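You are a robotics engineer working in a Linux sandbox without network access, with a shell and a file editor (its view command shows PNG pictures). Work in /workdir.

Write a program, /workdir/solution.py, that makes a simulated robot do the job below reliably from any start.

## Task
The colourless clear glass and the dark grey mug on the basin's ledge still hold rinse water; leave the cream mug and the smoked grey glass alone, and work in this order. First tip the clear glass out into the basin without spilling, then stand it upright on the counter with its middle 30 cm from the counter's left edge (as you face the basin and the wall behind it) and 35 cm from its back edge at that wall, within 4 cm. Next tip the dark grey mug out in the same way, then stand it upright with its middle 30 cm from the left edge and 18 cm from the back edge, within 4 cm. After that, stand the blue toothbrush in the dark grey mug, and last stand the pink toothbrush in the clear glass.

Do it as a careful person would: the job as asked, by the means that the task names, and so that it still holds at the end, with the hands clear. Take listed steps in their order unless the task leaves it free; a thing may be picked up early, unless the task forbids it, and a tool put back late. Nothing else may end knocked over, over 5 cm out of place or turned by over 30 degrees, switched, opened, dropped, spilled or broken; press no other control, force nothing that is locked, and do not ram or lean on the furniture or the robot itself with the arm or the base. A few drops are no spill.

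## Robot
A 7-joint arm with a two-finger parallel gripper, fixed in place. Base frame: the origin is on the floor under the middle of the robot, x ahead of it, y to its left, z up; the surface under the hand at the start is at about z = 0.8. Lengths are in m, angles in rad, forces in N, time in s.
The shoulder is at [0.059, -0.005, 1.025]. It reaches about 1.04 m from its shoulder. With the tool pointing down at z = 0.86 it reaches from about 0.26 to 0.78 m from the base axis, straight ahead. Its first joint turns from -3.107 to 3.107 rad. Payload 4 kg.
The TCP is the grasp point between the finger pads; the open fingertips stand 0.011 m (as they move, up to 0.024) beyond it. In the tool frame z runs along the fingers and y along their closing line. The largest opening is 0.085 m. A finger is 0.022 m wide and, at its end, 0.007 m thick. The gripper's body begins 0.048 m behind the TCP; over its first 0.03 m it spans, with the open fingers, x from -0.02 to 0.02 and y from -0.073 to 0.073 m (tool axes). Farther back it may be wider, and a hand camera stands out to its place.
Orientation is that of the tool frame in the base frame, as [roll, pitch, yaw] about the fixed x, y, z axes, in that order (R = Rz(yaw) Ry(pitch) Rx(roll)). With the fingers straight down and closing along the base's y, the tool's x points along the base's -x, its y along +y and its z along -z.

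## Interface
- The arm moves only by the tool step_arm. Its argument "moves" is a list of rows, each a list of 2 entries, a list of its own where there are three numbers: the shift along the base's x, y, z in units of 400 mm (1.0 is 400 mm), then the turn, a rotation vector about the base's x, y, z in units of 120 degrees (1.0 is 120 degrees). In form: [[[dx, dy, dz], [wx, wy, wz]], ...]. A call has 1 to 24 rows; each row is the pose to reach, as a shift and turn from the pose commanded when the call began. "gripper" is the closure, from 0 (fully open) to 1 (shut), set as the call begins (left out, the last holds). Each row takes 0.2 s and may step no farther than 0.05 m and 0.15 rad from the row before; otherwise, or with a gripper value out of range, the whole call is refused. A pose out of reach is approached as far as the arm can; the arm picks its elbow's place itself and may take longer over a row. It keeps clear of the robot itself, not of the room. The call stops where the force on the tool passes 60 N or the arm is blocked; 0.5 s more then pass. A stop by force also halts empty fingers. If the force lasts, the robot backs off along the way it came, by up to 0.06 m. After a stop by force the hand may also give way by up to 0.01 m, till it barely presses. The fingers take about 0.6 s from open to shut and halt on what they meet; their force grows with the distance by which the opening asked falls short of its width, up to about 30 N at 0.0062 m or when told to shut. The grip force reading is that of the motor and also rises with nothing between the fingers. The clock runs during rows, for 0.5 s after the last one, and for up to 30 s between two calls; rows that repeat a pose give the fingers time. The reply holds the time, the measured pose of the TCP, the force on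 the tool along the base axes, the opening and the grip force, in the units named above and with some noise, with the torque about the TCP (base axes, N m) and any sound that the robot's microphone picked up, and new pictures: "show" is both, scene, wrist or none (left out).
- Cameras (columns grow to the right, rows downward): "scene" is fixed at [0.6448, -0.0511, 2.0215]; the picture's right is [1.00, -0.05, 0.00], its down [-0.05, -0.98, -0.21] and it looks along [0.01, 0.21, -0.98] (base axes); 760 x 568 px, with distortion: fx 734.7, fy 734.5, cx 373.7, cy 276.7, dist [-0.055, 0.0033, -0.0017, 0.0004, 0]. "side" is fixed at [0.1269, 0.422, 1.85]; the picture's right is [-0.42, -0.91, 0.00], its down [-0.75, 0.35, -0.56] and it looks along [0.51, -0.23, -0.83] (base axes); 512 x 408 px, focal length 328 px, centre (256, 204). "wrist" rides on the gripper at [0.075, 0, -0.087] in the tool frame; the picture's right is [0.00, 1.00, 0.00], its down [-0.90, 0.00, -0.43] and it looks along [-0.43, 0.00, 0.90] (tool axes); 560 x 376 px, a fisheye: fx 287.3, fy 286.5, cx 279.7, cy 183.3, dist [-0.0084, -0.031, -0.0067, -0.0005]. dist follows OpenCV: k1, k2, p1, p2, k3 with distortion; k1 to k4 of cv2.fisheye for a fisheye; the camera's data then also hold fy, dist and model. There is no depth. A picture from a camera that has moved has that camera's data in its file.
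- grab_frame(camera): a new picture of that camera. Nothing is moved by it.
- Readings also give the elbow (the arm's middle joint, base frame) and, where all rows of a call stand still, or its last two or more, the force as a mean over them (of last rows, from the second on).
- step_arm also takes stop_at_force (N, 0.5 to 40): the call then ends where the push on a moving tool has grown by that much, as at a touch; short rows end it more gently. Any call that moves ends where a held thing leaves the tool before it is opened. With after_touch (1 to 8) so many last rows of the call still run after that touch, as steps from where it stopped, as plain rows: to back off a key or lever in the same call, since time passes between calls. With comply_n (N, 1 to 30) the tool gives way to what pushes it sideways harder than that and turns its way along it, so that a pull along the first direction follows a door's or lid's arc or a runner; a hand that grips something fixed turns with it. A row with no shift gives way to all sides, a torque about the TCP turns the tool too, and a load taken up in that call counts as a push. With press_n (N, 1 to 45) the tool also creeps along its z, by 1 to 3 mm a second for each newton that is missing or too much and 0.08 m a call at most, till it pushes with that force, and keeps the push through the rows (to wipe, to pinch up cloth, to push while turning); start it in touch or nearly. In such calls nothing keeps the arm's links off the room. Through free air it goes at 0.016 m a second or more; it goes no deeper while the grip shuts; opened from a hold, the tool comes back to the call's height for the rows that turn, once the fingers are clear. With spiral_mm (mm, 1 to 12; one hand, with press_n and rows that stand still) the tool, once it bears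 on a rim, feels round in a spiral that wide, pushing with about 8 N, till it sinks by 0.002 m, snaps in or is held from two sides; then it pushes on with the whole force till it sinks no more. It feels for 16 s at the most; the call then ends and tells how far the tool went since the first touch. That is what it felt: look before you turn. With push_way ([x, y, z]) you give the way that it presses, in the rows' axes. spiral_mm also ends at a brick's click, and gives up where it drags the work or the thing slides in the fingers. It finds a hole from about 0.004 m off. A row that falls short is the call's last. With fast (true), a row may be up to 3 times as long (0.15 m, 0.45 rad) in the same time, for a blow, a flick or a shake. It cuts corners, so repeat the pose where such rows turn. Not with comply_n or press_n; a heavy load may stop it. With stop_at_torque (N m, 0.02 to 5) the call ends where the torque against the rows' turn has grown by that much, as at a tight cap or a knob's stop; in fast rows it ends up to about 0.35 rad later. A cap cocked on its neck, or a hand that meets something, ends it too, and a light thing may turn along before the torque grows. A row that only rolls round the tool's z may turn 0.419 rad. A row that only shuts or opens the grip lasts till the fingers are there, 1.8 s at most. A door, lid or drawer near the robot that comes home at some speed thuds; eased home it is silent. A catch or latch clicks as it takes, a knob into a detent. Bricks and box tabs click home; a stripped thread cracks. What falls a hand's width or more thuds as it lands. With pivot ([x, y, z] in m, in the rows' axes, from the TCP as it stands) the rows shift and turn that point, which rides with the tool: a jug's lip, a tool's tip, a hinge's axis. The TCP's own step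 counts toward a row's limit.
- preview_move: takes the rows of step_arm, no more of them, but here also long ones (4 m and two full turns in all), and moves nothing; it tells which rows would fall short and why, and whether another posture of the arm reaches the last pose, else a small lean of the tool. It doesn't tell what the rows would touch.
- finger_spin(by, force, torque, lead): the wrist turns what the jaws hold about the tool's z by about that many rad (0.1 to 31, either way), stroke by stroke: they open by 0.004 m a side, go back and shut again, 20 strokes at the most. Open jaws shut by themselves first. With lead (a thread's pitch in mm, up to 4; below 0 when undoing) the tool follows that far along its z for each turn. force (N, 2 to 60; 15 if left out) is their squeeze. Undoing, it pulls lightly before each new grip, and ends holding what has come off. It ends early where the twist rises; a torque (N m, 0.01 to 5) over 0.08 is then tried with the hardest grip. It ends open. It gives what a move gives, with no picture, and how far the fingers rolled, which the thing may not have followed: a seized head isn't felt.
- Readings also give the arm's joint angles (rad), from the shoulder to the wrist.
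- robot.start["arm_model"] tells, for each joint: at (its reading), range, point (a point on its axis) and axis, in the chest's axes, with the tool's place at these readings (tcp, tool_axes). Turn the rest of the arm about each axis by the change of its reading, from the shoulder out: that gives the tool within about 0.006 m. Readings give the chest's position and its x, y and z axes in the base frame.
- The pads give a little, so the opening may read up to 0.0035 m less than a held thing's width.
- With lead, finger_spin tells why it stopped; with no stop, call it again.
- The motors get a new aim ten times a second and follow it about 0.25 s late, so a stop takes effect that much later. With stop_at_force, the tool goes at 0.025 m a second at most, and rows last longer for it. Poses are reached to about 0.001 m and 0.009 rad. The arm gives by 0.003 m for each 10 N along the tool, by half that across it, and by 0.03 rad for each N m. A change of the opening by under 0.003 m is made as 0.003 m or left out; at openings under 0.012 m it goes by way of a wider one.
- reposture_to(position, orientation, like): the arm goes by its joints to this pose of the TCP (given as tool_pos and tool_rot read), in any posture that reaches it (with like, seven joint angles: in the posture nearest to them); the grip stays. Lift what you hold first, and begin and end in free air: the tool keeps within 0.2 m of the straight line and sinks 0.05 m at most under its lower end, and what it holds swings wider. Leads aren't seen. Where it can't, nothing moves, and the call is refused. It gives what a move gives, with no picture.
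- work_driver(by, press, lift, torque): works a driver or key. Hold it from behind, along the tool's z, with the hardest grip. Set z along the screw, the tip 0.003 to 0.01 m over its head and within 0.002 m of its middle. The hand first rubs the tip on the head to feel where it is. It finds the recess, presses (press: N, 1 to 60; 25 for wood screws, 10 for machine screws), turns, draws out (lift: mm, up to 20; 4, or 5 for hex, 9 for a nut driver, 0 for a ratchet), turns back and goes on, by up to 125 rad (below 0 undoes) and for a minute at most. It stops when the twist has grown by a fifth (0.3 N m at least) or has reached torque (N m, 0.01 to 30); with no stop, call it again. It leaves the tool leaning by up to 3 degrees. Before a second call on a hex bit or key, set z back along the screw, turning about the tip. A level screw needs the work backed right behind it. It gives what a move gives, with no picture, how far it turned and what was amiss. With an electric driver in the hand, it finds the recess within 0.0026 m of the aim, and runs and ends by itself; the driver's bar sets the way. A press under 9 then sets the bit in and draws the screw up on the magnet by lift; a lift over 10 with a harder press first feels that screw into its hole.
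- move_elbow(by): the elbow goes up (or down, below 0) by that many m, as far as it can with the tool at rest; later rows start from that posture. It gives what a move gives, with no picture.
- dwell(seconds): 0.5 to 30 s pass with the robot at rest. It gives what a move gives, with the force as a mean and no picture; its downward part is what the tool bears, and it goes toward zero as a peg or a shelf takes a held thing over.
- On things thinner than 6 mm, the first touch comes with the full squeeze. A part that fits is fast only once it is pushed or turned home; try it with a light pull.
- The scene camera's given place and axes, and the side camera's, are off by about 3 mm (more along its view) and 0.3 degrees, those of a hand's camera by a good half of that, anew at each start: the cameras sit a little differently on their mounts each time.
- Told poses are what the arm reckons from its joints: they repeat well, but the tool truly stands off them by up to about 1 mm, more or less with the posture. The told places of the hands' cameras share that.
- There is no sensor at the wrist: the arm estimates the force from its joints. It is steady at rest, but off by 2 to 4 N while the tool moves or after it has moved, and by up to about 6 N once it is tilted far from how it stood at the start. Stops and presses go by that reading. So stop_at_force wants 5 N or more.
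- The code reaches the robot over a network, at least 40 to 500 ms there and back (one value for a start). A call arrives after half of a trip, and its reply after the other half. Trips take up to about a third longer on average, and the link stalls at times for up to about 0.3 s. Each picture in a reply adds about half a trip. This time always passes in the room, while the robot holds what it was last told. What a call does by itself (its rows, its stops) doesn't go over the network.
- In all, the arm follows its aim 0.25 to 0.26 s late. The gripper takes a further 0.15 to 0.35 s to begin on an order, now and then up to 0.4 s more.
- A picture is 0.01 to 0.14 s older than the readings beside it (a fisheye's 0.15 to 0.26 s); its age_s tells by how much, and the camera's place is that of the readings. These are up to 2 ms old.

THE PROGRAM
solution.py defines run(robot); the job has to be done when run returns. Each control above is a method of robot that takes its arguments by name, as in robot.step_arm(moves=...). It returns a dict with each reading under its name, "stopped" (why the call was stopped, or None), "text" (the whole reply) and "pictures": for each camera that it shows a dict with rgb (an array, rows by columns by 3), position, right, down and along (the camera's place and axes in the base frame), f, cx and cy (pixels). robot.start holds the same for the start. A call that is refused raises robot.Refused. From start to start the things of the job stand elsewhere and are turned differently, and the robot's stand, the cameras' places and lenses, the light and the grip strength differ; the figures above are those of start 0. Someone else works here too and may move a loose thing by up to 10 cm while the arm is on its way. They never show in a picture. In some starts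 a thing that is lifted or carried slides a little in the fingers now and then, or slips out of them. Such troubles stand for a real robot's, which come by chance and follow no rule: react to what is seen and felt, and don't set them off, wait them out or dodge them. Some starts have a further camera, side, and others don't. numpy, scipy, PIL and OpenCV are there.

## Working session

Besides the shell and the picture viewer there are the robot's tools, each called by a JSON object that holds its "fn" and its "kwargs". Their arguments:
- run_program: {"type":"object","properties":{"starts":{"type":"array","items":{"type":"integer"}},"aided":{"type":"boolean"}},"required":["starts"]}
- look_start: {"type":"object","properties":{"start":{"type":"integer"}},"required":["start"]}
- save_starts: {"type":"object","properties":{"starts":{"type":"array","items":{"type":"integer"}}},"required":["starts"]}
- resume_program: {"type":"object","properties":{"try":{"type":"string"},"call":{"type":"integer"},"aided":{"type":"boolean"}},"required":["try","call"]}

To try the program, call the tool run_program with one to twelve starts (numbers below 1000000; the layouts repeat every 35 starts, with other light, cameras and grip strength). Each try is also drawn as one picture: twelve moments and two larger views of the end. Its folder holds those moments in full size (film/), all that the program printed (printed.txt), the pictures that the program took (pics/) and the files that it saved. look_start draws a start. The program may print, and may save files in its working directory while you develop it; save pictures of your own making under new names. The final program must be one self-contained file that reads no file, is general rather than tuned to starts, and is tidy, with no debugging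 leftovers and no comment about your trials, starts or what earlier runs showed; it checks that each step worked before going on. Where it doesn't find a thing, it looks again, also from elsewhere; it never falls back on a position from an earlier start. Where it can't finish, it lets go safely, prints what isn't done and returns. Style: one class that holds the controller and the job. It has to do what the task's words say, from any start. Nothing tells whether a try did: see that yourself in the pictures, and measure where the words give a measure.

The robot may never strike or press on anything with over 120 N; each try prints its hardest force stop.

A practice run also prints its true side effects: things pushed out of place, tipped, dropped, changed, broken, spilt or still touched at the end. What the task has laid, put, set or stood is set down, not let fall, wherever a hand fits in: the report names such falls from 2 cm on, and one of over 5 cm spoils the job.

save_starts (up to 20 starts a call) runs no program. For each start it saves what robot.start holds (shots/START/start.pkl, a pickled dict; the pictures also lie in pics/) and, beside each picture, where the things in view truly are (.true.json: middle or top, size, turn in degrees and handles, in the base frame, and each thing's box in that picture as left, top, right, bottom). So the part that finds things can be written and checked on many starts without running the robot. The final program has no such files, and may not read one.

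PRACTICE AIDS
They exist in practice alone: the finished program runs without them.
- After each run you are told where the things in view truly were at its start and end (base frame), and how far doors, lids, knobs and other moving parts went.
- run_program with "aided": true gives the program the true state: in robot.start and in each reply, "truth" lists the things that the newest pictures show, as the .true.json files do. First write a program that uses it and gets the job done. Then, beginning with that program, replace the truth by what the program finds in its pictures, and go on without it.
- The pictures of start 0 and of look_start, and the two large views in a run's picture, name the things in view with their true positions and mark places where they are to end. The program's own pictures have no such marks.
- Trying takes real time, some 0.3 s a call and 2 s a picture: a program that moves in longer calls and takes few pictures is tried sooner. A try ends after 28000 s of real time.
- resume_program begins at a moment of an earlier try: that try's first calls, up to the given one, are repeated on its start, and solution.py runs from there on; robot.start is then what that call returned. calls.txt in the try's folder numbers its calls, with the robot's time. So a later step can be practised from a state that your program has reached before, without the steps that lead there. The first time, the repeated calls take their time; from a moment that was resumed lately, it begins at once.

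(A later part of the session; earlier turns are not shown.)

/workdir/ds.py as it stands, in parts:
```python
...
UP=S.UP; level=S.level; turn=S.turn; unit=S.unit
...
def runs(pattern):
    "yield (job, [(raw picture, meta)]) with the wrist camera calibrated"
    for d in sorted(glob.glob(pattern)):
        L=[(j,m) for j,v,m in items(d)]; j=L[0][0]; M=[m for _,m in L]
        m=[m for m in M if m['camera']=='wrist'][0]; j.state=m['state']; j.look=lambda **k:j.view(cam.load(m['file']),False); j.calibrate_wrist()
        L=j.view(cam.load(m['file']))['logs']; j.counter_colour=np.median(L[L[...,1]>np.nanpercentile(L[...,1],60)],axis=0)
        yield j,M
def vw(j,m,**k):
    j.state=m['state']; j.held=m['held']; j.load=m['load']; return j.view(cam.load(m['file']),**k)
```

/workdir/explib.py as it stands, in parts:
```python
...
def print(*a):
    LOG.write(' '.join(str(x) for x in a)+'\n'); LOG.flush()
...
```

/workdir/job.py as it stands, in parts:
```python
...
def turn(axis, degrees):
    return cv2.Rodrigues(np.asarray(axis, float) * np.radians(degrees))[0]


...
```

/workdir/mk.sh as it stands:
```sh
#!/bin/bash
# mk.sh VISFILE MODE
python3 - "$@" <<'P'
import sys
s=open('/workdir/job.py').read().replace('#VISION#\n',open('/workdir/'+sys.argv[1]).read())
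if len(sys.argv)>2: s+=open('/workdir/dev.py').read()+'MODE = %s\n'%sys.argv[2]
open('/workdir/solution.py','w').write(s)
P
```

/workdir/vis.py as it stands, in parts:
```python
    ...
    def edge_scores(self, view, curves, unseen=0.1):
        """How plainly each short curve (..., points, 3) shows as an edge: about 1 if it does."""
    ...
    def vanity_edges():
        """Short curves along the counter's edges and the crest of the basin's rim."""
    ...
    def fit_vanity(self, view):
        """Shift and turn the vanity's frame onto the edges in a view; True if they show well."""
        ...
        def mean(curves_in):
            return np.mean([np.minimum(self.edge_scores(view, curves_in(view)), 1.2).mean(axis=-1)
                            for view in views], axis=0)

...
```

```bash
cd /workdir && cat vis.py
```

```text
    def view(self, picture, mask_hand=True):
        """A picture with the maps that the fits use; what the hand or the lens rim hides is NaN."""
        logs = cv2.GaussianBlur(np.log(picture["rgb"].astype(np.float32) + 12), (0, 0), 1.0)
        view = dict(picture, logs=logs, slopes=edge_slopes(logs))
        if picture.get("model") == "fisheye":
            position, rotation = self.pose()
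            view["position"] = picture["position"] + self.axes @ rotation @ self.camera_offset
            rows, columns = np.indices(logs.shape[:2])
            hidden = np.uint8(np.hypot(columns - view["cx"], rows - view["cy"]) > view["f"])
            balls = self.hand_balls(self.opening(), loaded=False)
            balls = balls[(balls[:, 2] > -0.12) & (balls[:, 0] < 0.04) & mask_hand]
            pixels = self.project(view, position + balls[:, :3] @ rotation.T)
            sizes = view["f"] * balls[:, 3] / np.linalg.norm(balls[:, :3] - WRIST_CAMERA, axis=1)
            for pixel, size in zip(pixels.round().astype(int), sizes):
                cv2.circle(hidden, pixel.tolist(), int(size) + 3, 1, -1)
            for image in (logs, *view["slopes"]):
                image[hidden > 0] = np.nan
        return view

    def look(self, camera="wrist", mask_hand=True):
        self.command("dwell", seconds=0.5)
        return self.view(self.robot.grab_frame(camera=camera)["pictures"][camera], mask_hand)

    def look_at(self, point, dip, distance, aside=0, offsets=(-0.05, 0.05), **options):
        """Wrist views of a point, dipping down on it from side by side, where the hand has room."""
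        heading = self.bearing(point) + aside
        rotation = attitude(heading, dip - 20)
        position = point - distance * attitude(heading, dip)[:, 2] - rotation @ WRIST_CAMERA
        poses = [(position + offset * level(heading + 90), rotation) for offset in offsets]
        between = self.line(poses[0], poses[-1], 0.02)
        if self.clearance(poses + between, self.opening(), counter=True) < 0.02:
            return []
        moves = [self.swing] + [self.glide] * (len(poses) - 1)
        views = []
        for move, pose in zip(moves, poses):
            if not move(pose):
                return []
            views.append(self.look(**options))
        return views

    def eye(self, view):
        return self.local(view["position"])

    def camera_axes(self, view):
        return np.array([view[name] for name in ("right", "down", "along")]) @ self.axes

    def project(self, view, points):
        """The pixels at which a camera shows these points."""
        x, y, z = np.moveaxis((points - self.eye(view)) @ self.camera_axes(view).T, -1, 0)
        k = view.get("dist", np.zeros(5))
        radius = np.hypot(x, y) + 1e-9
        if view.get("model") == "fisheye":
            angle = np.minimum(np.arctan2(radius, z), 1.4)
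            scale = angle * np.polyval([*k[::-1], 1], angle ** 2) / radius
            u, v = x * scale, y * scale
        else:
            u, v = np.array([x, y]) / np.maximum(z, radius / 1.5)
            square = u * u + v * v
            scale = np.polyval([k[4], k[1], k[0], 1], square) + 2 * (k[2] * v + k[3] * u)
            u, v = u * scale + k[3] * square, v * scale + k[2] * square
        return np.stack([view["cx"] + view["f"] * u,
                         view["cy"] + view.get("fy", view["f"]) * v], axis=-1)

    def rays(self, view, pixels):
        """The directions in which a camera sees these pixels."""
        matrix = np.array([[view["f"], 0, view["cx"]],
                           [0, view.get("fy", view["f"]), view["cy"]], [0, 0, 1]])
        lens = cv2.fisheye if view.get("model") == "fisheye" else cv2
        flat = lens.undistortPoints(np.float64(pixels)[:, None], matrix,
                                    np.float64(view.get("dist", np.zeros(5))))[:, 0]
        return unit(np.c_[flat, np.ones(len(flat))] @ self.camera_axes(view))

    def edge_scores(self, view, curves, unseen=0.1):
        """How plainly each short curve (..., points, 3) shows as an edge: about 1 if it does."""
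        pixels = self.project(view, curves).astype(np.float32)
        middles = (pixels[..., 1:, :] + pixels[..., :-1, :]) / 2
        along = unit(np.diff(pixels, axis=-2) + 1e-9)
        by_column, by_row = (sample(image, middles) for image in view["slopes"])
        across = (by_column * along[..., 1:] - by_row * along[..., :1]).mean(axis=-2)
        lengthwise = (by_column * along[..., :1] + by_row * along[..., 1:]).mean(axis=-2)
        scores = np.linalg.norm(across, axis=-1) - 2 * np.linalg.norm(lengthwise, axis=-1)
        return np.nan_to_num(np.maximum(scores, 0), nan=unseen)

    def calibrate_wrist(self):
        """Find where the wrist camera truly sits from the edges of the open finger pads."""
        view = self.look(mask_hand=False)
        position, rotation = self.pose()
        gap, tip = self.opening() / 2, self.fingertip(self.opening())
        edges = np.vstack([pieces((-0.011, 1, tip - 0.002), (-0.011, 1, tip - 0.034), 2),
                           pieces((-0.009, 1, tip), (0.009, 1, tip), 2)])
        edges = np.vstack([edges * (1, side * gap, 1) for side in (-1, 1)])
        offset, score = climb(
            lambda trials: self.edge_scores(
                view, position + (edges - trials[:, None, None]) @ rotation.T).mean(axis=1),
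            np.zeros(3), (0.001,) * 3, (7, 7, 7))
        if score > 1.5:
            self.camera_offset = self.camera_offset + offset

    # ------------------------------------------------------------------ finding the vanity

    @staticmethod
    def vanity_edges():
        """Short curves along the counter's edges and the crest of the basin's rim."""
        front, crest = BASIN_FRONT + BASIN_CORNER, BASIN_CORNER - 0.004
        left, right = BASIN_LEFT - BASIN_CORNER, BASIN_RIGHT + BASIN_CORNER
        return np.vstack([
            pieces((0, COUNTER_LEFT, COUNTER), (COUNTER_FRONT, COUNTER_LEFT, COUNTER), 10),
            pieces((COUNTER_FRONT, 0, COUNTER), (COUNTER_FRONT, right, COUNTER), 8),
            pieces((0.005, 0, COUNTER), (0.005, BASIN_LEFT, COUNTER), 6),
            pieces((0, left + crest, LEDGE), (front, left + crest, LEDGE), 6),
            pieces((0, right - crest, LEDGE), (front, right - crest, LEDGE), 6),
            pieces((front - crest, left, LEDGE), (front - crest, right, LEDGE), 6),
            (front, left, 0) + around(pieces(np.pi / 2, np.pi, 1), crest, LEDGE),
            (front, right, 0) + around(pieces(-np.pi, -np.pi / 2, 1), crest, LEDGE)])

    def guess_vanity(self, view):
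        """Try every place and heading of the vanity against the edges that a fixed camera shows."""
        self.origin, self.axes = np.zeros(3), np.eye(3)
        cell, size = 0.012, 256
        x, y = (np.indices((3 * size, 3 * size)) - 1) * cell / 3 - size * cell / 2
        curves = self.vanity_edges()
        points, steps = curves[:, 1:].reshape(-1, 3), np.diff(curves, axis=1).reshape(-1, 3)
        spectra = {}
        for height in (COUNTER, LEDGE):
            plan = sample(view["logs"], self.project(view, np.dstack([x, y, height + 0 * x])))
            by_y, by_x = edge_slopes(plan)
            lines = np.nan_to_num((by_y - 1j * by_x) ** 2).sum(axis=2)
            spectra[height] = np.fft.fft2(lines.reshape(size, 3, size, 3).mean(axis=(1, 3)))
        best = -np.inf
        for heading in np.arange(0, 360, 1.5):
            axes, total = turn(UP, heading), 0
            cells = np.int32(np.round(points @ axes[:2].T / cell)) % size
            lines = (unit(steps) @ (axes[0] + 1j * axes[1])) ** 2
            for height, spectrum in spectra.items():
                template = np.zeros((size, size), complex)
                np.add.at(template, tuple(cells.T), lines * np.isclose(points[:, 2], height))
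                total = total + spectrum * np.fft.fft2(template).conj()
            scores = np.fft.ifft2(total).real
            if scores.max() > best:
                best, place = scores.max(), np.unravel_index(scores.argmax(), scores.shape)
                self.origin, self.axes = np.r_[(np.array(place) - size / 2) * cell, 0], axes

    def fit_vanity(self, view):
        """Shift and turn the vanity's frame onto the edges in a view; True if they show well."""
        pivot = np.array([BASIN_FRONT, BASIN_LEFT, 0])
        curves = self.vanity_edges() - pivot

        def score(trials):
            moved = [curves @ turn(UP, heading).T + pivot + (x, y, 0) for x, y, heading in trials]
            return self.edge_scores(view, np.array(moved)).mean(axis=1)

        (x, y, heading), best = climb(score, np.zeros(3), (0.004, 0.004, 0.5), (6, 6, 4))
        self.origin = self.origin + self.axes @ (pivot + (x, y, 0) - turn(UP, heading) @ pivot)
        self.axes = self.axes @ turn(UP, heading)
        return best > 0.7

    def locate_vanity(self):
        """Find the vanity from a fixed camera, then exactly from the wrist; returns that view."""
        cameras = [camera for camera in ("scene", "side") if camera in self.robot.start["pictures"]]
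        for swerve in (0, 30, -60):
            position, rotation = self.pose()
            base, spin = self.local(np.zeros(3)), turn(UP, swerve)
            self.glide((base + spin @ (position - base), spin @ rotation))
            for camera in cameras:
                view = self.look(camera)
                self.guess_vanity(view)
                if not self.fit_vanity(view):
                    continue
                for dip, aside in ((55, 0), (60, -20), (60, 20)):
                    for view in self.look_at(SURVEY_SPOT, dip, 0.43, aside, offsets=(0,)):
                        self.calibrate_wrist()
                        view = self.look()
                        if self.fit_vanity(view):
                            return view
                raise RuntimeError("the wrist camera does not show the vanity")
        raise RuntimeError("the vanity is not to be seen")

    # ------------------------------------------------------------------ finding cups

    def cup_edges(self, name, view, feet):
        """Short curves along the mouth, sides and foot that a cup at each of these places shows."""
        heights, radii, mouth = (CUPS[name][key] for key in ("heights", "radii", "mouth"))
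        x, y, above = (self.eye(view) - feet).T[..., None, None]
        facing = np.arctan2(y, x)
        z = pieces(0.004, heights[-1] - 0.008, 3)
        radius, lower, upper = (np.interp(z + step, heights, radii) for step in (0, -0.004, 0.004))
        cone = radius + (upper - lower) / 0.008 * (above - z)
        grazing = np.arccos(np.clip(cone / np.hypot(x, y), -1, 0.95))
        return feet[:, None, None] + np.hstack([
            around(facing + pieces(0, 2 * np.pi, 8), mouth, heights[-1]),
            around(facing + grazing, radius, z), around(facing - grazing, radius, z),
            around(facing + pieces(-1, 1, 3) * grazing[:, :1, :1], radii[0], 0)])

    def cup_scores(self, name, views, feet, water=False):
        """How plainly the views show a cup at each place, with a water line at any one height."""
        def mean(curves_in):
            return np.mean([np.minimum(self.edge_scores(view, curves_in(view)), 1.2).mean(axis=-1)
                            for view in views], axis=0)

        scores = mean(lambda view: self.cup_edges(name, view, feet))
        if not water:
            return scores
        z = np.arange(0.016, 0.05, 0.0015)[:, None, None]
        lines = around(pieces(0, 2 * np.pi, 8), np.interp(z, CUPS[name]["heights"], CUPS[name]["radii"]), z)
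        return (2 * scores + mean(lambda view: feet[:, None, None, None] + lines).max(axis=1)) / 3

    def has_colour_of(self, name, views, foot):
        """Tell the dark mug by its black mouth, and the clear glass by its light and its water."""
        angles = np.linspace(0, 2 * np.pi, 40)
        height = CUPS[MUG]["heights"][-1] if name == MUG else 0.015
        inside, floor = (
            np.vstack([sample(view["logs"], self.project(view, foot + points)) for view in views])
            for points in (around(angles, np.array([[0.008], [0.018], [0.025]]), height),
                           around(angles, np.array([[0.045], [0.055]]), 0)))
        inside, floor = (logs[np.isfinite(logs[..., 0])] for logs in (inside, floor))
        if min(len(inside), len(floor)) < 20:
            return False
        white = np.percentile(floor, 75, axis=0)
        if name == MUG:
            return np.percentile(inside[:, 1], 20) - white[1] < -1.1
        red, green, blue = np.median(inside, axis=0) - white
        return green > -0.45 and (foot[2] < LEDGE or blue - red > 0.03)

    def cup_fits(self, name, views, near, within):
        """The best few fits of a cup that stands near a place, as (foot, score)."""
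        x, y = np.mgrid[-within:within:0.003, -within:within:0.003].reshape(2, -1) + near[:2, None]
        on_ledge = (x > LEDGE_FRONT) & (BASIN_RIGHT < y) & (y < BASIN_LEFT)
        feet = np.c_[x, y, np.where(on_ledge, LEDGE, COUNTER)]
        room = self.room_distance(feet + 0.07 * UP, without=name, brushes=False)
        feet = feet[(room > CUPS[name]["radii"][-1] - 0.012) & (x > COUNTER_FRONT) & (y < 0)]
        scores = np.concatenate([[]] + [self.cup_scores(name, views, feet[first:first + 2000])
                                        for first in range(0, len(feet), 2000)])
        fits = []
        while len(fits) < 5 and scores.max(initial=0) > 0.15:
            foot = feet[scores.argmax()]
            scores[np.linalg.norm(feet - foot, axis=1) < 0.012] = 0
            water = name == GLASS and foot[2] == LEDGE
            fits.append(climb(lambda trials: self.cup_scores(name, views, trials, water),
                              foot, (0.0015, 0.0015, 0), (2, 2, 0)))
        return sorted(fits, key=lambda fit: -fit[1])

    def see_cup(self, name, views, near, within=0.12):
        """Where the views show a cup near a place, or None; a faint fit counts just where expected."""
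        for foot, score in self.cup_fits(name, views, near, within) if views else ():
            expected = np.linalg.norm(foot - self.cups.get(name, np.inf)) < 0.006
            if score > CUPS[name]["plain"] * (0.7 if expected else 1) and self.has_colour_of(name, views, foot):
                self.cups[name] = foot
                return foot
        return None

    def see_handle(self, views):
        """Note where the mug's handle points, if it shows plainly."""
        headings = np.arange(-180, 180, 6)
        lines = np.array([self.handle_line(self.cups[MUG], heading, pieces(-1.45, 1.45, 5))
                          for heading in headings])
        scores = []
        for view, side in itertools.product(views, (-1, 1)):
            across = unit(np.cross(np.gradient(lines, axis=2), lines - self.eye(view)))
            scores.append(self.edge_scores(view, lines + side * HANDLE_RADIUS * across))
        scores = np.minimum(scores, 1.2).mean(axis=(0, 2))
        if scores.max() > 0.5:
            self.handle = headings[scores.argmax()]

    def find_cup(self, name):
        """Look for a cup where it was last seen, then along the ledge and over the counter."""
        places = [self.cups.pop(name)] if name in self.cups else []
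        for (dip, aside), place in itertools.product(((52, 0), (45, -25)), places + CUP_PLACES):
            views = self.look_at(place + 0.03 * UP, dip, 0.29, aside, offsets=(-0.04, 0.04))
            if name == GLASS:  # the mug's strong edges must not pass for the glass
                self.see_cup(MUG, views, place, 0.15)
            if self.see_cup(name, views, place, 0.15) is not None:
                if name == MUG:
                    self.see_handle(views)
                return self.cups[name]
        raise RuntimeError(f"the {name} is not to be seen")

    # ------------------------------------------------------------------ finding brushes

    def sleeve_rays(self, name, view):
        """The directions in which a view shows the ends of a brush's coloured sleeve, or None."""
        red, green, blue = np.moveaxis(view["logs"] - self.counter_colour, -1, 0)
        tint = np.array(TINTS[name]) * (1.5, 1)
        off = np.hypot(1.5 * (red - green) - tint[0], blue - green - tint[1]) / np.linalg.norm(tint)
        off[~(green > DARKEST[name])] = np.inf
        count, labels = cv2.connectedComponents(np.uint8(off < 0.5))
        true_pixels = np.bincount(labels[off < 0.3], minlength=count)
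        if true_pixels.max() < 12:
            return None
        pixels = np.argwhere(labels == true_pixels.argmax())[:, ::-1]
        middle = pixels.mean(axis=0)
        axis = np.linalg.svd(pixels - middle, full_matrices=False)[2][0]
        return self.rays(view, middle + np.outer(np.percentile((pixels - middle) @ axis, (1, 99)), axis))

    def sleeve_ends(self, name, views):
        """Both ends of a brush's sleeve from two views, the lower end first, or None."""
        rays = [self.sleeve_rays(name, view) for view in views]
        if len(rays) < 2 or rays[0] is None or rays[1] is None:
            return None
        eyes = [self.eye(view) for view in views]
        if np.diff(rays[0], axis=0)[0] @ np.diff(rays[1], axis=0)[0] < 0:
            rays[1] = rays[1][::-1]
        flat = [eye + ray * (COUNTER + 0.007 - eye[2]) / ray[:, 2:] for eye, ray in zip(eyes, rays)]
        if np.linalg.norm(flat[0] - flat[1], axis=1).max() < 0.004:
            return np.mean(flat, axis=0) * (1, 1, 0) + (COUNTER + BRUSH_RADIUS) * UP
        ends = []
        for first, second in zip(*rays):
            lengths = np.linalg.lstsq(np.c_[first, -second], eyes[1] - eyes[0], rcond=None)[0]
            points = eyes + lengths[:, None] * (first, second)
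            if np.linalg.norm(points[0] - points[1]) > 0.012:
                return None
            ends.append(points.mean(axis=0))
        return np.array(sorted(ends, key=lambda end: end[2]))

    def brush_score(self, views, middle, direction):
        """How plainly the views show the neck and head of a brush that lies like this."""
        along = pieces(0.008, 0.09, 4)[..., None]
        line, half = middle + along * direction, np.interp(along, (0, 0.02, 0.06, 0.072), (0.006, 0.004, 0.004, 0.0065))
        scores = []
        for view in views:
            across = unit(np.cross(direction, line - self.eye(view)))
            shifts = np.linspace(-0.003, 0.003, 7)[:, None, None, None]
            sides = [self.edge_scores(view, line + (shifts + side * half) * across) for side in (-1, 1)]
            scores.append(np.minimum(sides, 1.2).mean(axis=0).max(axis=0).mean())
        return np.mean(scores)
```

```bash
cd /workdir && cat dev.py ds.py off.py && cat w17.py && cat w12.py && cat w11.py
```

```text
# ===================== practice harness =====================
np.set_printoptions(precision=4, suppress=True, linewidth=220)
LOG = open('log.txt', 'w')
def log(*a):
    LOG.write(' '.join(str(x) for x in a) + '\n'); LOG.flush()
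import sys, traceback, time, pickle
META = open('meta.pkl', 'wb')
class Spy:
    def __init__(s, r): s.r = r; s.start = r.start; s.Refused = r.Refused; s.truth = r.start.get('truth', []); s.n = 0; s.job = None
    def __getattr__(s, name):
        def f(**k):
            s.n += 1
            who = [fr.name for fr in traceback.extract_stack()[:-1] if fr.name not in ('command', 'follow', 'hop', '<genexpr>', 'f', 'run', 'work', '<module>', '_run_code', '_run_module_as_main', 'settle_brush')][-3:]
            try: r = getattr(s.r, name)(**k)
            except s.Refused as e:
                log(s.n, who, name, 'REFUSED', str(e)[:150]); raise
            if name == 'grab_frame':
                s.truth = r.get('truth', []); log(s.n, '/'.join(who), 'pic', k['camera'])
                pickle.dump(dict(n=s.n, who=who, camera=k['camera'], pos=r['pictures'][k['camera']]['position'], truth=s.truth, state={a: s.job.state[a] for a in ('tool_pos', 'tool_rot', 'grip_width', 'joint angles')}, held=s.job.held, load=s.job.load, origin=s.job.origin, axes=s.job.axes, cups=dict(s.job.cups), brushes=dict(s.job.brushes)), META); META.flush()
                return r
            extra = [x[:90] for x in r['text'].split('\n') if not x.startswith(('time_s', 'tool_', 'wrist_f', 'ft_t', 'grip_w', 'grasp_f', 'joint', 'elbow', 'chest', 'mean'))]
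            log(s.n, '/'.join(who), 't%.0f' % r['time_s'], np.round(s.job.local(r['tool_pos']), 3), 'F', np.round(r['wrist_force']).astype(int), 'w%.1f' % (1000 * r['grip_width']), 'q', np.round(r['joint angles'], 1), 'ez%.2f' % r['elbow'][2], extra or '')
            return r
        return f
class Aided(Job):
    def true_frame(self):
        b = [t for t in self.robot.start['truth'] if t['name'] == 'basin'][0]
        self.yaw = b['yaw'] + 90; V = turn(UP, self.yaw)
        return np.array([b['centre'][0], b['centre'][1], 0]) + V @ [0.219, 0.67, 0], V
    def true_cup(self, name):
        c = []
        for t in self.robot.truth:
            p = np.array(t.get('centre', [0, 0, 0]))
            if t['name'] == 'clear glass' == name: c.append(self.local([p[0], p[1], t['foot_top_z'][0]]))
            if t['name'] == 'mug' and name != 'clear glass' and t['size'][0] > 0.12:
                p = p - 0.019 * level(t['yaw']); p = self.local([p[0], p[1], t['foot_top_z'][0]])
                if p[1] > -0.66: c.append(p); self.true_handle = (t['yaw'] - self.yaw + 180) % 360 - 180
        return c[0] if c else None
    def true_brush(self, name):
        B = [t for t in self.robot.truth if t['name'] == 'toothbrush']
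        out = []
        for t in B:
            m = self.local(t['centre']); h = self.local(t['handles'][0]); d = unit(m - h); self.raw = (m, h)
            if t['tilt'] < 3: d = level(t['yaw'] - self.yaw); m = m * (1, 1, 0) + 0.8045 * UP
            out.append((m, d))
        if len(out) == 2: return out[name != 'blue toothbrush']
        if len(out) == 1:
            o = [n for n in HOMES if n != name][0]
            if o in self.brushes and np.linalg.norm(self.brushes[o][0] - out[0][0]) < 0.03: return None
            return out[0]
class Truth(Aided):
    def locate_vanity(self):
        self.origin, self.axes = self.true_frame(); p = self.survey()
        for n in CUPS: self.see_cup(n, p)
        for n in HOMES:
            if self.true_brush(n): self.brushes[n] = self.true_brush(n)
    def see_cup(self, name, picture, near=None):
        c = self.true_cup(name); log('   cup', name, c)
        if c is not None: self.cups[name] = c
        if c is not None and name == MUG: self.handle = self.true_handle
        return c
    def search_cup(self, name): return self.see_cup(name, self.survey())
    def measure_brush(self, name):
        if name not in self.brushes: self.survey(); self.brushes[name] = self.true_brush(name)
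        m = self.brushes[name][0]; h = self.bearing(m); R = attitude(h, 55)
        for s in (0, 1):
            eye = m * (1, 1, 0) - 0.08 * level(h) + (0.1 - 0.08 * s) * level(h + 90) + (LEDGE + 0.17) * UP
            pose = (eye - R @ (0.075, 0, -0.087), R)
            (self.glide if s else self.swing)(pose); self.picture('wrist')
        self.brushes[name] = self.true_brush(name); log('   brush', name, self.brushes[name])
    def recheck_brush(self, name):
        self.picture('wrist'); b = self.true_brush(name); d = b[0] - self.brushes[name][0]; self.brushes[name] = b
        log('   recheck', d); return d * (1, 1, 0) if np.linalg.norm(d) < 0.01 else None
    def see_held_brush(self, picture):
        p, R = self.pose(); b = self.true_brush(self.held)
        if b: log('   held', self.load, 'true', (b[0] - p) @ R, b[1] @ R)
class Collect(Aided):
    def work(self):
        self.origin, self.axes = self.true_frame()
        self.look_at(np.array([-0.3, -0.4, 0.86]), 0, 55, 0.45)
        self.look_at(np.array([-0.07, -0.67, 0.95]), 0, 45, 0.36)
        self.look_at(np.array([-0.07, -0.53, 0.95]), 5, 50, 0.28)
        self.look_at(np.array([-0.07, -0.53, 0.95]), -25, 50, 0.28)
        self.picture('scene')
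        self.look_at(np.array([-0.55, -0.3, 0.8]), 0, 80, 0.42)
class Probe(Aided):
    def work(self):
        self.origin, self.axes = np.array([1.0, 0.62, 0]), np.eye(3)
        self.swing((np.array([-0.3, -0.48, 1.06]), attitude(0, 21)))
        for y, h in ((-0.45, 0), (-0.5, -30), (-0.56, -20)):
            for z in (0.97, 1.0, 1.03, 1.06):
                R = attitude(h, 21)
                self.glide((np.array([-0.18, y, z]), R)); self.glide((np.array([-0.14 if z > 0.98 else -0.08, y, z]), R))
                self.glide((np.array([-0.03, y, z]), R), stride=0.005, stop_at_force=6)
                print('open', y, h, z, self.pose()[0], self.state['stopped'] and 1)
                self.glide((np.array([-0.18, y, z]), R))
        self.grip(0)
        for y in (-0.55, -0.42, -0.28, -0.15):
            for z in (1.08, 1.14, 1.2, 1.3):
                R = attitude(0, 5)
                self.glide((np.array([-0.24, y, z]), R))
                self.glide((np.array([-0.03, y, z]), R), stride=0.006, stop_at_force=6)
                print('shut', y, z, self.pose()[0], self.state['stopped'] and 1)
                self.glide((np.array([-0.24, y, z]), R))
def run(robot):
    spy = Spy(robot); job = spy.job = MODE(spy)
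    try: job.work()
    except Exception: log(traceback.format_exc()); print(traceback.format_exc()[-400:])
    log('cpu', time.process_time())
# dataset of pictures with truth: items(glob) yields (job, view, meta)
from off import *
import cv2, cam, glob, pickle, re
np.set_printoptions(precision=4,suppress=True,linewidth=220)
UP=S.UP; level=S.level; turn=S.turn; unit=S.unit
def metas(d):
    out=[]
    with open(d+'/meta.pkl','rb') as f:
        while True:
            try: out.append(pickle.load(f))
            except EOFError: return out
def items(pattern, want=lambda m:True):
    for d in sorted(glob.glob(pattern)):
        n=int(d.split('start')[1]); j=job(n%35); O,V=j.origin,j.axes; j.cups={}; j.brushes={}
        files=[f for f in sorted(glob.glob(d+'/pics/*.png')) if not f.split('/')[-1].startswith('000')]
        M=metas(d); assert len(M)==len(files),(d,len(M),len(files))
        for i,(m,f) in enumerate(zip(M,files)):
            m['i']=i; m['file']=f; m['start']=n; m['tag']='%s:%s'%(d[5:],f.split('/')[-1][:3]); m['who']='/'.join(m['who'])
            if not want(m): continue
            p=cam.load(f); assert np.allclose(p['position'],m['pos'],atol=2e-4)
            j.origin,j.axes=O,V; j.state=m['state']; j.held=m['held']; j.load=m['load']; j.cups={}; j.brushes={}
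            m['cup']={}; m['brush']=[]
            for t in m['truth']:
                c=np.array(t.get('centre',[0,0,0]))
                if t['name'] in('clear glass','smoked glass'): m['cup'][t['name']]=j.local([c[0],c[1],t['foot_top_z'][0]])
                if t['name']=='mug':
                    dark=t['size'][0]>0.12; c=c-0.019*level(t['yaw']); q=j.local([c[0],c[1],t['foot_top_z'][0]]); dark=dark and q[1]>-0.66
                    m['cup'][S.MUG if dark else 'cream']=q
                    if dark: m['handle']=(t['yaw']-np.degrees(np.arctan2(V[1,0],V[0,0]))+180)%360-180
                if t['name']=='toothbrush': m['brush'].append((j.local(c),j.local(t['handles'][0]),t['yaw']-np.degrees(np.arctan2(V[1,0],V[0,0])),t['tilt']))
            yield j,j.view(p),m
def show(view,j=None,curves=(),gamma=.7):
    im=(255*(view['rgb'][...,::-1]/255.)**gamma).astype(np.uint8); im[np.isnan(view['logs'][...,0])]//=np.array([1,2,2],np.uint8)
    for c in curves:
        for p in j.project(view,c).reshape(-1,2):
            if 0<=p[0]<im.shape[1]-1 and 0<=p[1]<im.shape[0]-1: im[int(round(p[1])),int(round(p[0]))]=(0,0,255)
    return im
def runs(pattern):
    "yield (job, [(raw picture, meta)]) with the wrist camera calibrated"
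    for d in sorted(glob.glob(pattern)):
        L=[(j,m) for j,v,m in items(d)]; j=L[0][0]; M=[m for _,m in L]
        m=[m for m in M if m['camera']=='wrist'][0]; j.state=m['state']; j.look=lambda **k:j.view(cam.load(m['file']),False); j.calibrate_wrist()
        L=j.view(cam.load(m['file']))['logs']; j.counter_colour=np.median(L[L[...,1]>np.nanpercentile(L[...,1],60)],axis=0)
        yield j,M
def vw(j,m,**k):
    j.state=m['state']; j.held=m['held']; j.load=m['load']; return j.view(cam.load(m['file']),**k)
import os,time,numpy as np,importlib.util,types
from data import *
os.makedirs('/tmp/off',exist_ok=True); cwd=os.getcwd(); os.chdir('/tmp/off')
spec=importlib.util.spec_from_file_location('sol','/workdir/solution.py'); S=importlib.util.module_from_spec(spec); spec.loader.exec_module(S); os.chdir(cwd)
def job(n,truth=True):
    st=start(n); r=types.SimpleNamespace(start=st); j=S.Job(r); T=things(n); yaw,V,O=frame(T)
    if truth:
        j.origin,j.axes=O,V
        for t in T:
            if t['name']=='clear glass': j.cups['clear glass']=j.local(t['centre'])*(1,1,0)+(0,0,.922)
            if t['name']=='mug':
                p=j.local(np.array(t['centre'])-0.019*S.level(t['yaw']))
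                if p[1]>-0.66: j.cups['dark grey mug']=p*(1,1,0)+(0,0,.922); j.handle=t['yaw']-yaw
        for t,nm in zip([t for t in T if t['name']=='toothbrush'],S.HOMES):
            j.brushes[nm]=(j.local(t['centre'])*(1,1,0)+(0,0,.8045),S.level(t['yaw']-yaw))
    return j
from ds import *
for j,M in runs('runs/008*'):
    I=[i for i,m in enumerate(M) if 'measure' in m['who']]
    for i in I[::2]:
        V=[vw(j,m) for m in M[i:i+2]]; B=M[i+1]['brush']; o=M[i]['tag']
        for name in S.HOMES:
            e=j.sleeve_ends(name,V)
            if e is None: o+=' | %s none'%name[0]; continue
            c,h,yaw,tilt=min(B,key=lambda b:np.linalg.norm(b[1]-e.mean(0)))
            d=unit(e[1]-e[0]); s=[j.brush_score(V,e[k]+0.0015*dd,dd) for k,dd in((1,d),(0,-d))]
            if d@(c-h)<0: s=s[::-1]
            o+=' | %s t%d L%.0f z%s off%.0f s %.2f/%.2f'%(name[0],tilt,1000*np.linalg.norm(e[1]-e[0]),((e[:,2]-.8)*1000).round().astype(int),1000*np.linalg.norm(e.mean(0)-h),*s)
        print(o)
    for m in M:
        if m['held'] in S.HOMES:
            v=vw(j,m,mask_hand=False); r=j.sleeve_rays(m['held'],v); p,R=j.pose(); mid,d=m['load']; mid,d=p+R@mid,R@d
            if r is None: print('    held none',m['tag']); continue
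            a=[np.linalg.lstsq(np.c_[d,-x],j.eye(v)-mid,rcond=None)[0][0] for x in r]
            c=min(m['brush'],key=lambda b:np.linalg.norm(b[0]-p))[0]
            print('    held',m['held'][0],'ends',np.sort(np.round(np.array(a)*1000)),'true slide %.0f'%((c-mid)@d*1000))
from ds import *
import time
for j,M in runs('runs/010*'):
    O,V=j.origin,j.axes; W=[m for m in M if m['camera']=='wrist']
    j.origin=O+(0.015,-0.012,0); j.axes=V@turn(UP,0.6); s=j.fit_vanity(vw(j,W[0]))
    c=np.array([-.3,-.45,0]); print(M[0]['tag'],'vanity %.2f'%s,((j.origin+j.axes@c-O-V@c)@V*1000)[:2].round(1),'%.2f'%np.degrees(np.arctan2(*(V.T@j.axes)[1::-1,0])))
    j.origin,j.axes=O,V; views=[vw(j,m) for m in W[:2]]; T=W[1]['cup']; t=time.time()
    for name in(S.MUG,S.GLASS):
        f=j.cup_fits(name,views,np.array([-.07,-.67,.92]),0.24)
        def what(p):
            k=min(T,key=lambda k:np.linalg.norm(T[k]-p)); d=np.linalg.norm(T[k]-p); return '%s+%d'%(k.split()[0],d*1000) if d<.03 else 'none'
        print('    ',name[:4],' | '.join('%s %.2f sh %.2f'%(what(p),s,np.nanmean([j.cup_shade(name,v,p) for v in views])) for p,s in f))
        j.cups[name]=f[0][0]
print(time.time()-t)
from ds import *
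import sys,time
def err(j,O,V):
    c=np.array([-.3,-.45,0]); return ((j.origin+j.axes@c-O-V@c)@V*1000)[:2].round(1), round(np.degrees(np.arctan2(*(V.T@j.axes)[1::-1,0])),2)
for n in range(40):
    j=job(n); O,V=j.origin,j.axes; st=start(n); o=str(n)
    for camn in st['pictures']:
        if camn=='wrist': continue
        v=j.view(st['pictures'][camn]); t=time.time(); j.guess_vanity(v); e=err(j,O,V); s=j.fit_vanity(v)
        o+=' | %s %s fit %s %.2f'%(camn,e[0].round(),err(j,O,V),s)
    print(o.replace('array','').replace('np.float64',''),'t%.1f'%(time.time()-t),flush=True)
```

```bash
cd /workdir && ./mk.sh vis.py && cat > w11.py <<'E'
from ds import *
import time
for j,M in runs('runs/010*'):
    O,V=j.origin,j.axes; W=[m for m in M if m['camera']=='wrist']
    j.origin=O+(0.015,-0.012,0); j.axes=V@turn(UP,0.6); v=vw(j,W[0]); s=j.fit_vanity(v); s=j.edge_scores(v,j.vanity_edges()).mean()
    c=np.array([-.3,-.45,0]); print(M[0]['tag'],'vanity %.2f'%s,((j.origin+j.axes@c-O-V@c)@V*1000)[:2].round(1),'%.2f'%np.degrees(np.arctan2(*(V.T@j.axes)[1::-1,0])))
E
python3 w11.py; sed -i 's/s=j.fit_vanity(v)$/j.fit_vanity(v); s=j.edge_scores(v,j.vanity_edges()).mean()/; s/range(40)/range(0,40,3)/' w12.py; python3 w12.py
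```

```text
010_start10:006 vanity 1.70 [ 2.3 -0. ] 0.02
010_start13:006 vanity 1.52 [-2.7  2. ] 0.90
010_start14:006 vanity 1.57 [0.3 0.4] 0.22
010_start15:006 vanity 1.74 [0.  2.4] 0.30
010_start16:007 vanity 1.56 [-0.3  0.5] 0.28
010_start18:006 vanity 1.86 [2.3 1.1] 0.10
010_start2:006 vanity 1.55 [0.9 0.4] 0.06
010_start21:006 vanity 1.80 [2.2 1.7] 0.00
010_start30:006 vanity 1.57 [ 1.2 -0.7] 0.30
010_start5:006 vanity 1.53 [4.  1.5] 0.18
010_start7:006 vanity 1.76 [0.2 0.1] 0.10
010_start9:006 vanity 1.79 [ 1.7 -0.5] 0.10
010_start10:006 vanity 1.00 [ 2.3 -0. ] 0.02Traceback (most recent call last):
  File "/workdir/w12.py", line 12, in <module>
    print('    ',name[:4],' | '.join('%s %.2f sh %.2f'%(what(p),s,np.nanmean([j.cup_shade(name,v,p) for v in views])) for p,s in f))
                          ~~~~~~~~~~^^^^^^^^^^^^^^^^^^^^^^^^^^^^^^^^^^^^^^^^^^^^^^^^^^^^^^^^^^^^^^^^^^^^^^^^^^^^^^^^^^^^^^^^^^^^^^^
  File "/workdir/w12.py", line 12, in <genexpr>
    print('    ',name[:4],' | '.join('%s %.2f sh %.2f'%(what(p),s,np.nanmean([j.cup_shade(name,v,p) for v in views])) for p,s in f))
                                                                              ^^^^^^^^^^^
AttributeError: 'Job' object has no attribute 'cup_shade'
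```

View /workdir/start0/pics/000_scene.png

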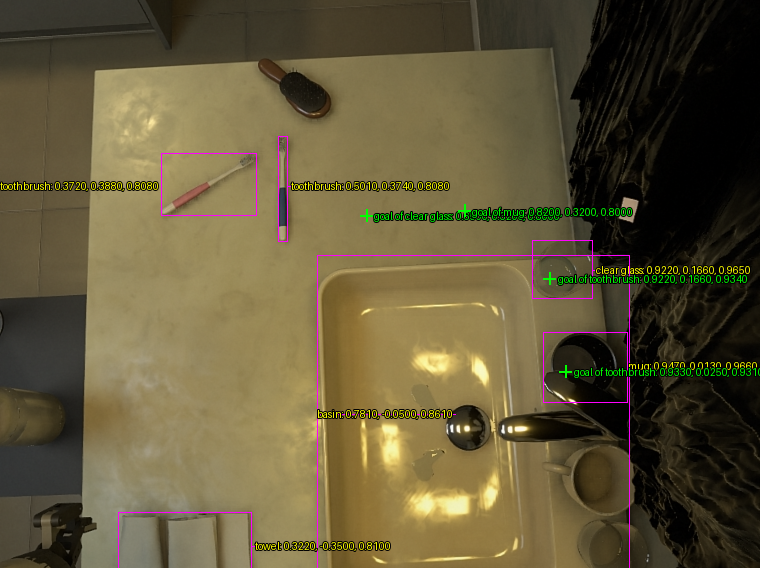

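```bash
cd /workdir && ls runs; grep -h "held (" runs/00[789]*/log.txt | cut -c1-200 | head -60; cat lg.sh; cat runs/008_start6/printed.txt; ls runs/008_start6
```

```text
003_start0
004_start0
005_start0
006_start10
006_start16
006_start2
006_start4
006_start5
006_start8
007_start1
007_start16
007_start3
008_start10
008_start12
008_start16
008_start17
008_start25
008_start28
008_start6
008_start8
009_start10
010_start10
010_start13
010_start14
010_start15
010_start16
010_start18
010_start2
010_start21
010_start30
010_start5
010_start7
010_start9
011_start12
   held (array([-0.0319, -0.    ,  0.0215]), array([1., 0., 0.])) true [-0.033   0.0005  0.0184] [ 0.9957 -0.0186 -0.0912]
   held (array([-0.0319, -0.    ,  0.0215]), array([1., 0., 0.])) true [-0.0329  0.0009  0.0177] [ 0.995  -0.0017 -0.0997]
   held (array([-0.0321,  0.    ,  0.021 ]), array([1., 0., 0.])) true [-0.0319 -0.0004  0.0175] [ 0.9945  0.0185 -0.1028]
   held (array([-0.0321,  0.    ,  0.021 ]), array([1., 0., 0.])) true [-0.0321 -0.0004  0.0168] [ 0.9946  0.025  -0.1006]
   held (array([-0.019 , -0.    ,  0.0196]), array([0.9781, 0.    , 0.2079])) true [-0.0183  0.0006  0.0166] [0.9928 0.0033 0.1196]
   held (array([-0.019 , -0.    ,  0.0196]), array([0.9781, 0.    , 0.2079])) true [-0.0202  0.0003  0.0156] [0.9965 0.009  0.0834]
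   held (array([-0.0322, -0.    ,  0.0213]), array([1., 0., 0.])) true [-0.0316  0.0001  0.0173] [ 0.9949 -0.0095 -0.1   ]
   held (array([-0.0322, -0.    ,  0.0213]), array([1., 0., 0.])) true [-0.0326  0.0003  0.0168] [ 0.9937  0.013  -0.111 ]
   held (array([-0.0198, -0.    ,  0.018 ]), array([0.9781, 0.    , 0.2079])) true [-0.0182  0.0001  0.0147] [0.9932 0.0064 0.1166]
   held (array([-0.0198, -0.    ,  0.018 ]), array([0.9781, 0.    , 0.2079])) true [-0.0181  0.0005  0.0139] [ 0.9953 -0.0098  0.0966]
   held (array([-0.0322, -0.    ,  0.021 ]), array([1., 0., 0.])) true [-0.0324 -0.0006  0.0174] [ 0.9944  0.0059 -0.1056]
   held (array([-0.0322, -0.    ,  0.021 ]), array([1., 0., 0.])) true [-0.0325  0.0001  0.0174] [ 0.9959  0.0159 -0.0886]
   held (array([-0.0316,  0.    ,  0.0207]), array([1., 0., 0.])) true [-0.0312 -0.0005  0.0169] [ 0.9936 -0.0003 -0.1128]
   held (array([-0.0316,  0.    ,  0.0207]), array([1., 0., 0.])) true [-0.0301  0.0004  0.0166] [ 0.993  -0.0019 -0.1177]
   held (array([-0.0318, -0.    ,  0.0213]), array([1., 0., 0.])) true [-0.0307 -0.0005  0.0178] [ 0.9942  0.0105 -0.1066]
   held (array([-0.0318, -0.    ,  0.0213]), array([1., 0., 0.])) true [-0.0317 -0.0001  0.018 ] [ 0.9951  0.0034 -0.0987]
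   held (array([-0.0442,  0.    ,  0.0206]), array([1., 0., 0.])) true [-0.0443  0.0009  0.017 ] [ 0.9939  0.0125 -0.11  ]
   held (array([-0.0442,  0.    ,  0.0206]), array([1., 0., 0.])) true [-0.0451 -0.0005  0.0166] [ 0.995  -0.0016 -0.0997]
   held (array([-0.0323, -0.    ,  0.0216]), array([ 1., -0.,  0.])) true [-0.0318  0.0001  0.0178] [ 0.9921  0.0057 -0.125 ]
   held (array([-0.0323, -0.    ,  0.0216]), array([ 1., -0.,  0.])) true [-0.0323  0.0001  0.0177] [ 0.9947  0.0206 -0.1003]
   held (array([-0.0442,  0.    ,  0.063 ]), array([ 0.809 ,  0.    , -0.5878])) true [-0.0551 -0.0041  0.0418] [ 0.9004  0.0609 -0.4309]
   held (array([-0.0322, -0.    ,  0.0211]), array([1., 0., 0.])) true [-0.0325 -0.0002  0.0169] [ 0.9933  0.0348 -0.1101]
   held (array([-0.0322, -0.    ,  0.0211]), array([1., 0., 0.])) true [-0.032   0.0001  0.0168] [ 0.9936  0.0261 -0.1096]
   held (array([-0.0324, -0.    ,  0.016 ]), array([ 1., -0.,  0.])) true [-0.0333  0.0012  0.0156] [ 0.9998  0.0162 -0.0107]
   held (array([-0.0324, -0.    ,  0.016 ]), array([ 1., -0.,  0.])) true [-0.0335  0.0005  0.0151] [ 1.      0.0036 -0.0004]
   held (array([-0.0318,  0.    ,  0.0207]), array([1., 0., 0.])) true [-0.032   0.0013  0.0166] [ 0.993  -0.0088 -0.1178]
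   held (array([-0.0318,  0.    ,  0.0207]), array([1., 0., 0.])) true [-0.0319  0.0006  0.0168] [ 0.9946 -0.0237 -0.1006]
   held (array([-0.0319, -0.    ,  0.0215]), array([1., 0., 0.])) true [-0.0327 -0.0001  0.0177] [ 0.9932  0.004  -0.1167]
   held (array([-0.0319, -0.    ,  0.0215]), array([1., 0., 0.])) true [-0.0323  0.0001  0.0184] [ 0.995   0.0081 -0.0998]
   held (array([-0.032 ,  0.    ,  0.0208]), array([1., 0., 0.])) true [-0.0321 -0.0004  0.0163] [ 0.9935  0.0104 -0.113 ]
   held (array([-0.032 ,  0.    ,  0.0208]), array([1., 0., 0.])) true [-0.0326  0.0006  0.0165] [ 0.9948  0.0021 -0.1017]
   held (array([-0.0316, -0.    ,  0.0215]), array([1., 0., 0.])) true [-0.0323 -0.      0.0172] [ 0.9938  0.0047 -0.111 ]
   held (array([-0.0316, -0.    ,  0.0215]), array([1., 0., 0.])) true [-0.0315 -0.0002  0.0178] [ 0.9954 -0.0086 -0.0951]
   held (array([-0.0327,  0.    ,  0.0209]), array([1., 0., 0.])) true [-0.032  -0.0004  0.0166] [ 0.9918 -0.0178 -0.1265]
   held (array([-0.0327,  0.    ,  0.0209]), array([1., 0., 0.])) true [-0.0326 -0.0004  0.017 ] [ 0.9926 -0.0163 -0.1202]
   held (array([-0.0323, -0.    ,  0.0213]), array([1., 0., 0.])) true [-0.0319  0.      0.0181] [ 0.9962 -0.0104 -0.0863]
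   held (array([-0.0323, -0.    ,  0.0213]), array([1., 0., 0.])) true [-0.0324  0.0003  0.017 ] [ 0.9921  0.0071 -0.1253]
#!/bin/bash
# compact view of an experiment log
sed -E "s/ T \[[^]]*\]//; s/ q \[[^]]*\]//; s/ ez [0-9.]+//; s/'foot_top_z'/fz/; s/'//g; s/\{\}//; s/ +/ /g; s/\{handles.*//" "$1"
calls.txt
film
film.png
log.txt
meta.pkl
pics
printed.txt
solution.py
```

```bash
cd /workdir && python3 w17.py
```

```text
008_start12:073 | b t0 L66 z[4 4] off3 s 0.98/0.29 | p t0 L67 z[4 4] off4 s 0.94/0.27
008_start12:105 | b t49 L52 z[36 75] off9 s 1.07/0.13 | p none
008_start12:111 | b none | p t0 L68 z[4 4] off3 s 1.05/0.36
008_start12:138 | b none | p t56 L69 z[28 83] off1 s 1.04/0.10
    held b ends [-63.  -2.] true slide 1
    held b ends [-63.  -2.] true slide 1
    held p ends [-76. -12.] true slide -0
    held p ends [-76. -21.] true slide -0
008_start16:074 | b t0 L67 z[4 4] off3 s 0.90/0.34 | p t0 L67 z[4 4] off4 s 0.91/0.37
008_start16:104 | b t50 L58 z[34 80] off8 s 1.11/0.19 | p none
008_start16:110 | b none | p t0 L68 z[4 4] off4 s 0.83/0.37
008_start16:137 | b none | p t54 L70 z[29 85] off2 s 1.07/0.10
    held b ends [-77.  -5.] true slide 0
    held b ends [-76.  -4.] true slide 1
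    held p ends [-75. -16.] true slide 1
    held p ends [-76. -21.] true slide 0
008_start17:077 | b none | p none
008_start17:096 | b t0 L66 z[4 4] off4 s 1.00/0.41 | p none
008_start17:101 | b t0 L68 z[4 4] off3 s 0.88/0.21 | p none
008_start17:129 | b none | p none
008_start17:134 | b none | p t0 L68 z[4 4] off3 s 1.00/0.20
008_start17:161 | b t58 L43 z[ 84 127] off70 s 0.25/0.10 | p t55 L64 z[40 88] off8 s 1.07/0.23
    held b ends [-76.  -6.] true slide -0
    held b ends [-77.  -7.] true slide -1
    held p ends [-77. -12.] true slide 0
    held p ends [-77. -24.] true slide -0
008_start25:071 | b t0 L67 z[4 4] off2 s 0.99/0.44 | p t0 L73 z[18 90] off61 s 0.54/0.22
008_start25:101 | b t0 L67 z[7 9] off7 s 0.89/0.20 | p t11 L63 z[ 7 10] off8 s 0.90/0.20
008_start25:129 | b t50 L46 z[48 81] off16 s 1.04/0.16 | p none
008_start25:135 | b none | p none
008_start25:161 | b t50 L41 z[42 79] off13 s 0.10/0.11 | p t54 L68 z[31 85] off2 s 1.03/0.16
    held b ends [-523. -134.] true slide 4
    held b ends [-74. -10.] true slide -0
    held b ends [-74.  -4.] true slide 0
    held p ends [-63. -19.] true slide -1
    held none 008_start25:153
008_start28:077 | b t0 L67 z[4 4] off3 s 1.06/0.25 | p t0 L68 z[4 4] off4 s 0.97/0.33
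008_start28:105 | b t50 L50 z[43 80] off12 s 1.15/0.14 | p none
008_start28:111 | b none | p t0 L68 z[4 4] off3 s 0.95/0.08
008_start28:140 | b t50 L42 z[50 78] off15 s 0.10/0.10 | p t54 L71 z[26 84] off1 s 1.09/0.12
    held b ends [-79.  -6.] true slide -0
    held b ends [-78.  -5.] true slide -0
    held p ends [-77. -22.] true slide -1
    held p ends [-76. -23.] true slide -0
008_start6:072 | b t0 L66 z[4 4] off4 s 1.04/0.34 | p none
008_start6:094 | b t0 L67 z[4 4] off4 s 1.06/0.17 | p t0 L67 z[4 4] off4 s 0.98/0.40
008_start6:111 | b none | p none
008_start6:116 | b t0 L68 z[4 4] off4 s 0.96/0.14 | p t0 L66 z[4 4] off5 s 0.89/0.23
008_start6:143 | b none | p none
008_start6:148 | b none | p t0 L67 z[4 4] off4 s 1.02/0.22
008_start6:175 | b t60 L43 z[ 87 130] off73 s 0.32/0.08 | p t54 L63 z[39 86] off7 s 1.10/0.21
    held b ends [-74. -12.] true slide -0
    held b ends [-75.  -5.] true slide -1
    held p ends [-76. -24.] true slide -1
    held p ends [-76. -22.] true slide 0
008_start8:076 | b t0 L66 z[4 4] off3 s 0.94/0.29 | p t0 L68 z[4 4] off2 s 1.01/0.46
008_start8:106 | b t58 L52 z[40 81] off11 s 0.92/0.16 | p none
008_start8:109 | b none | p none
008_start8:139 | b none | p t54 L70 z[28 85] off1 s 1.07/0.21
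    held b ends [-74. -18.] true slide 1
    held b ends [-75.  -6.] true slide 0
    held p ends [-75. -25.] true slide 0
    held p ends [-78. -36.] true slide -0
```

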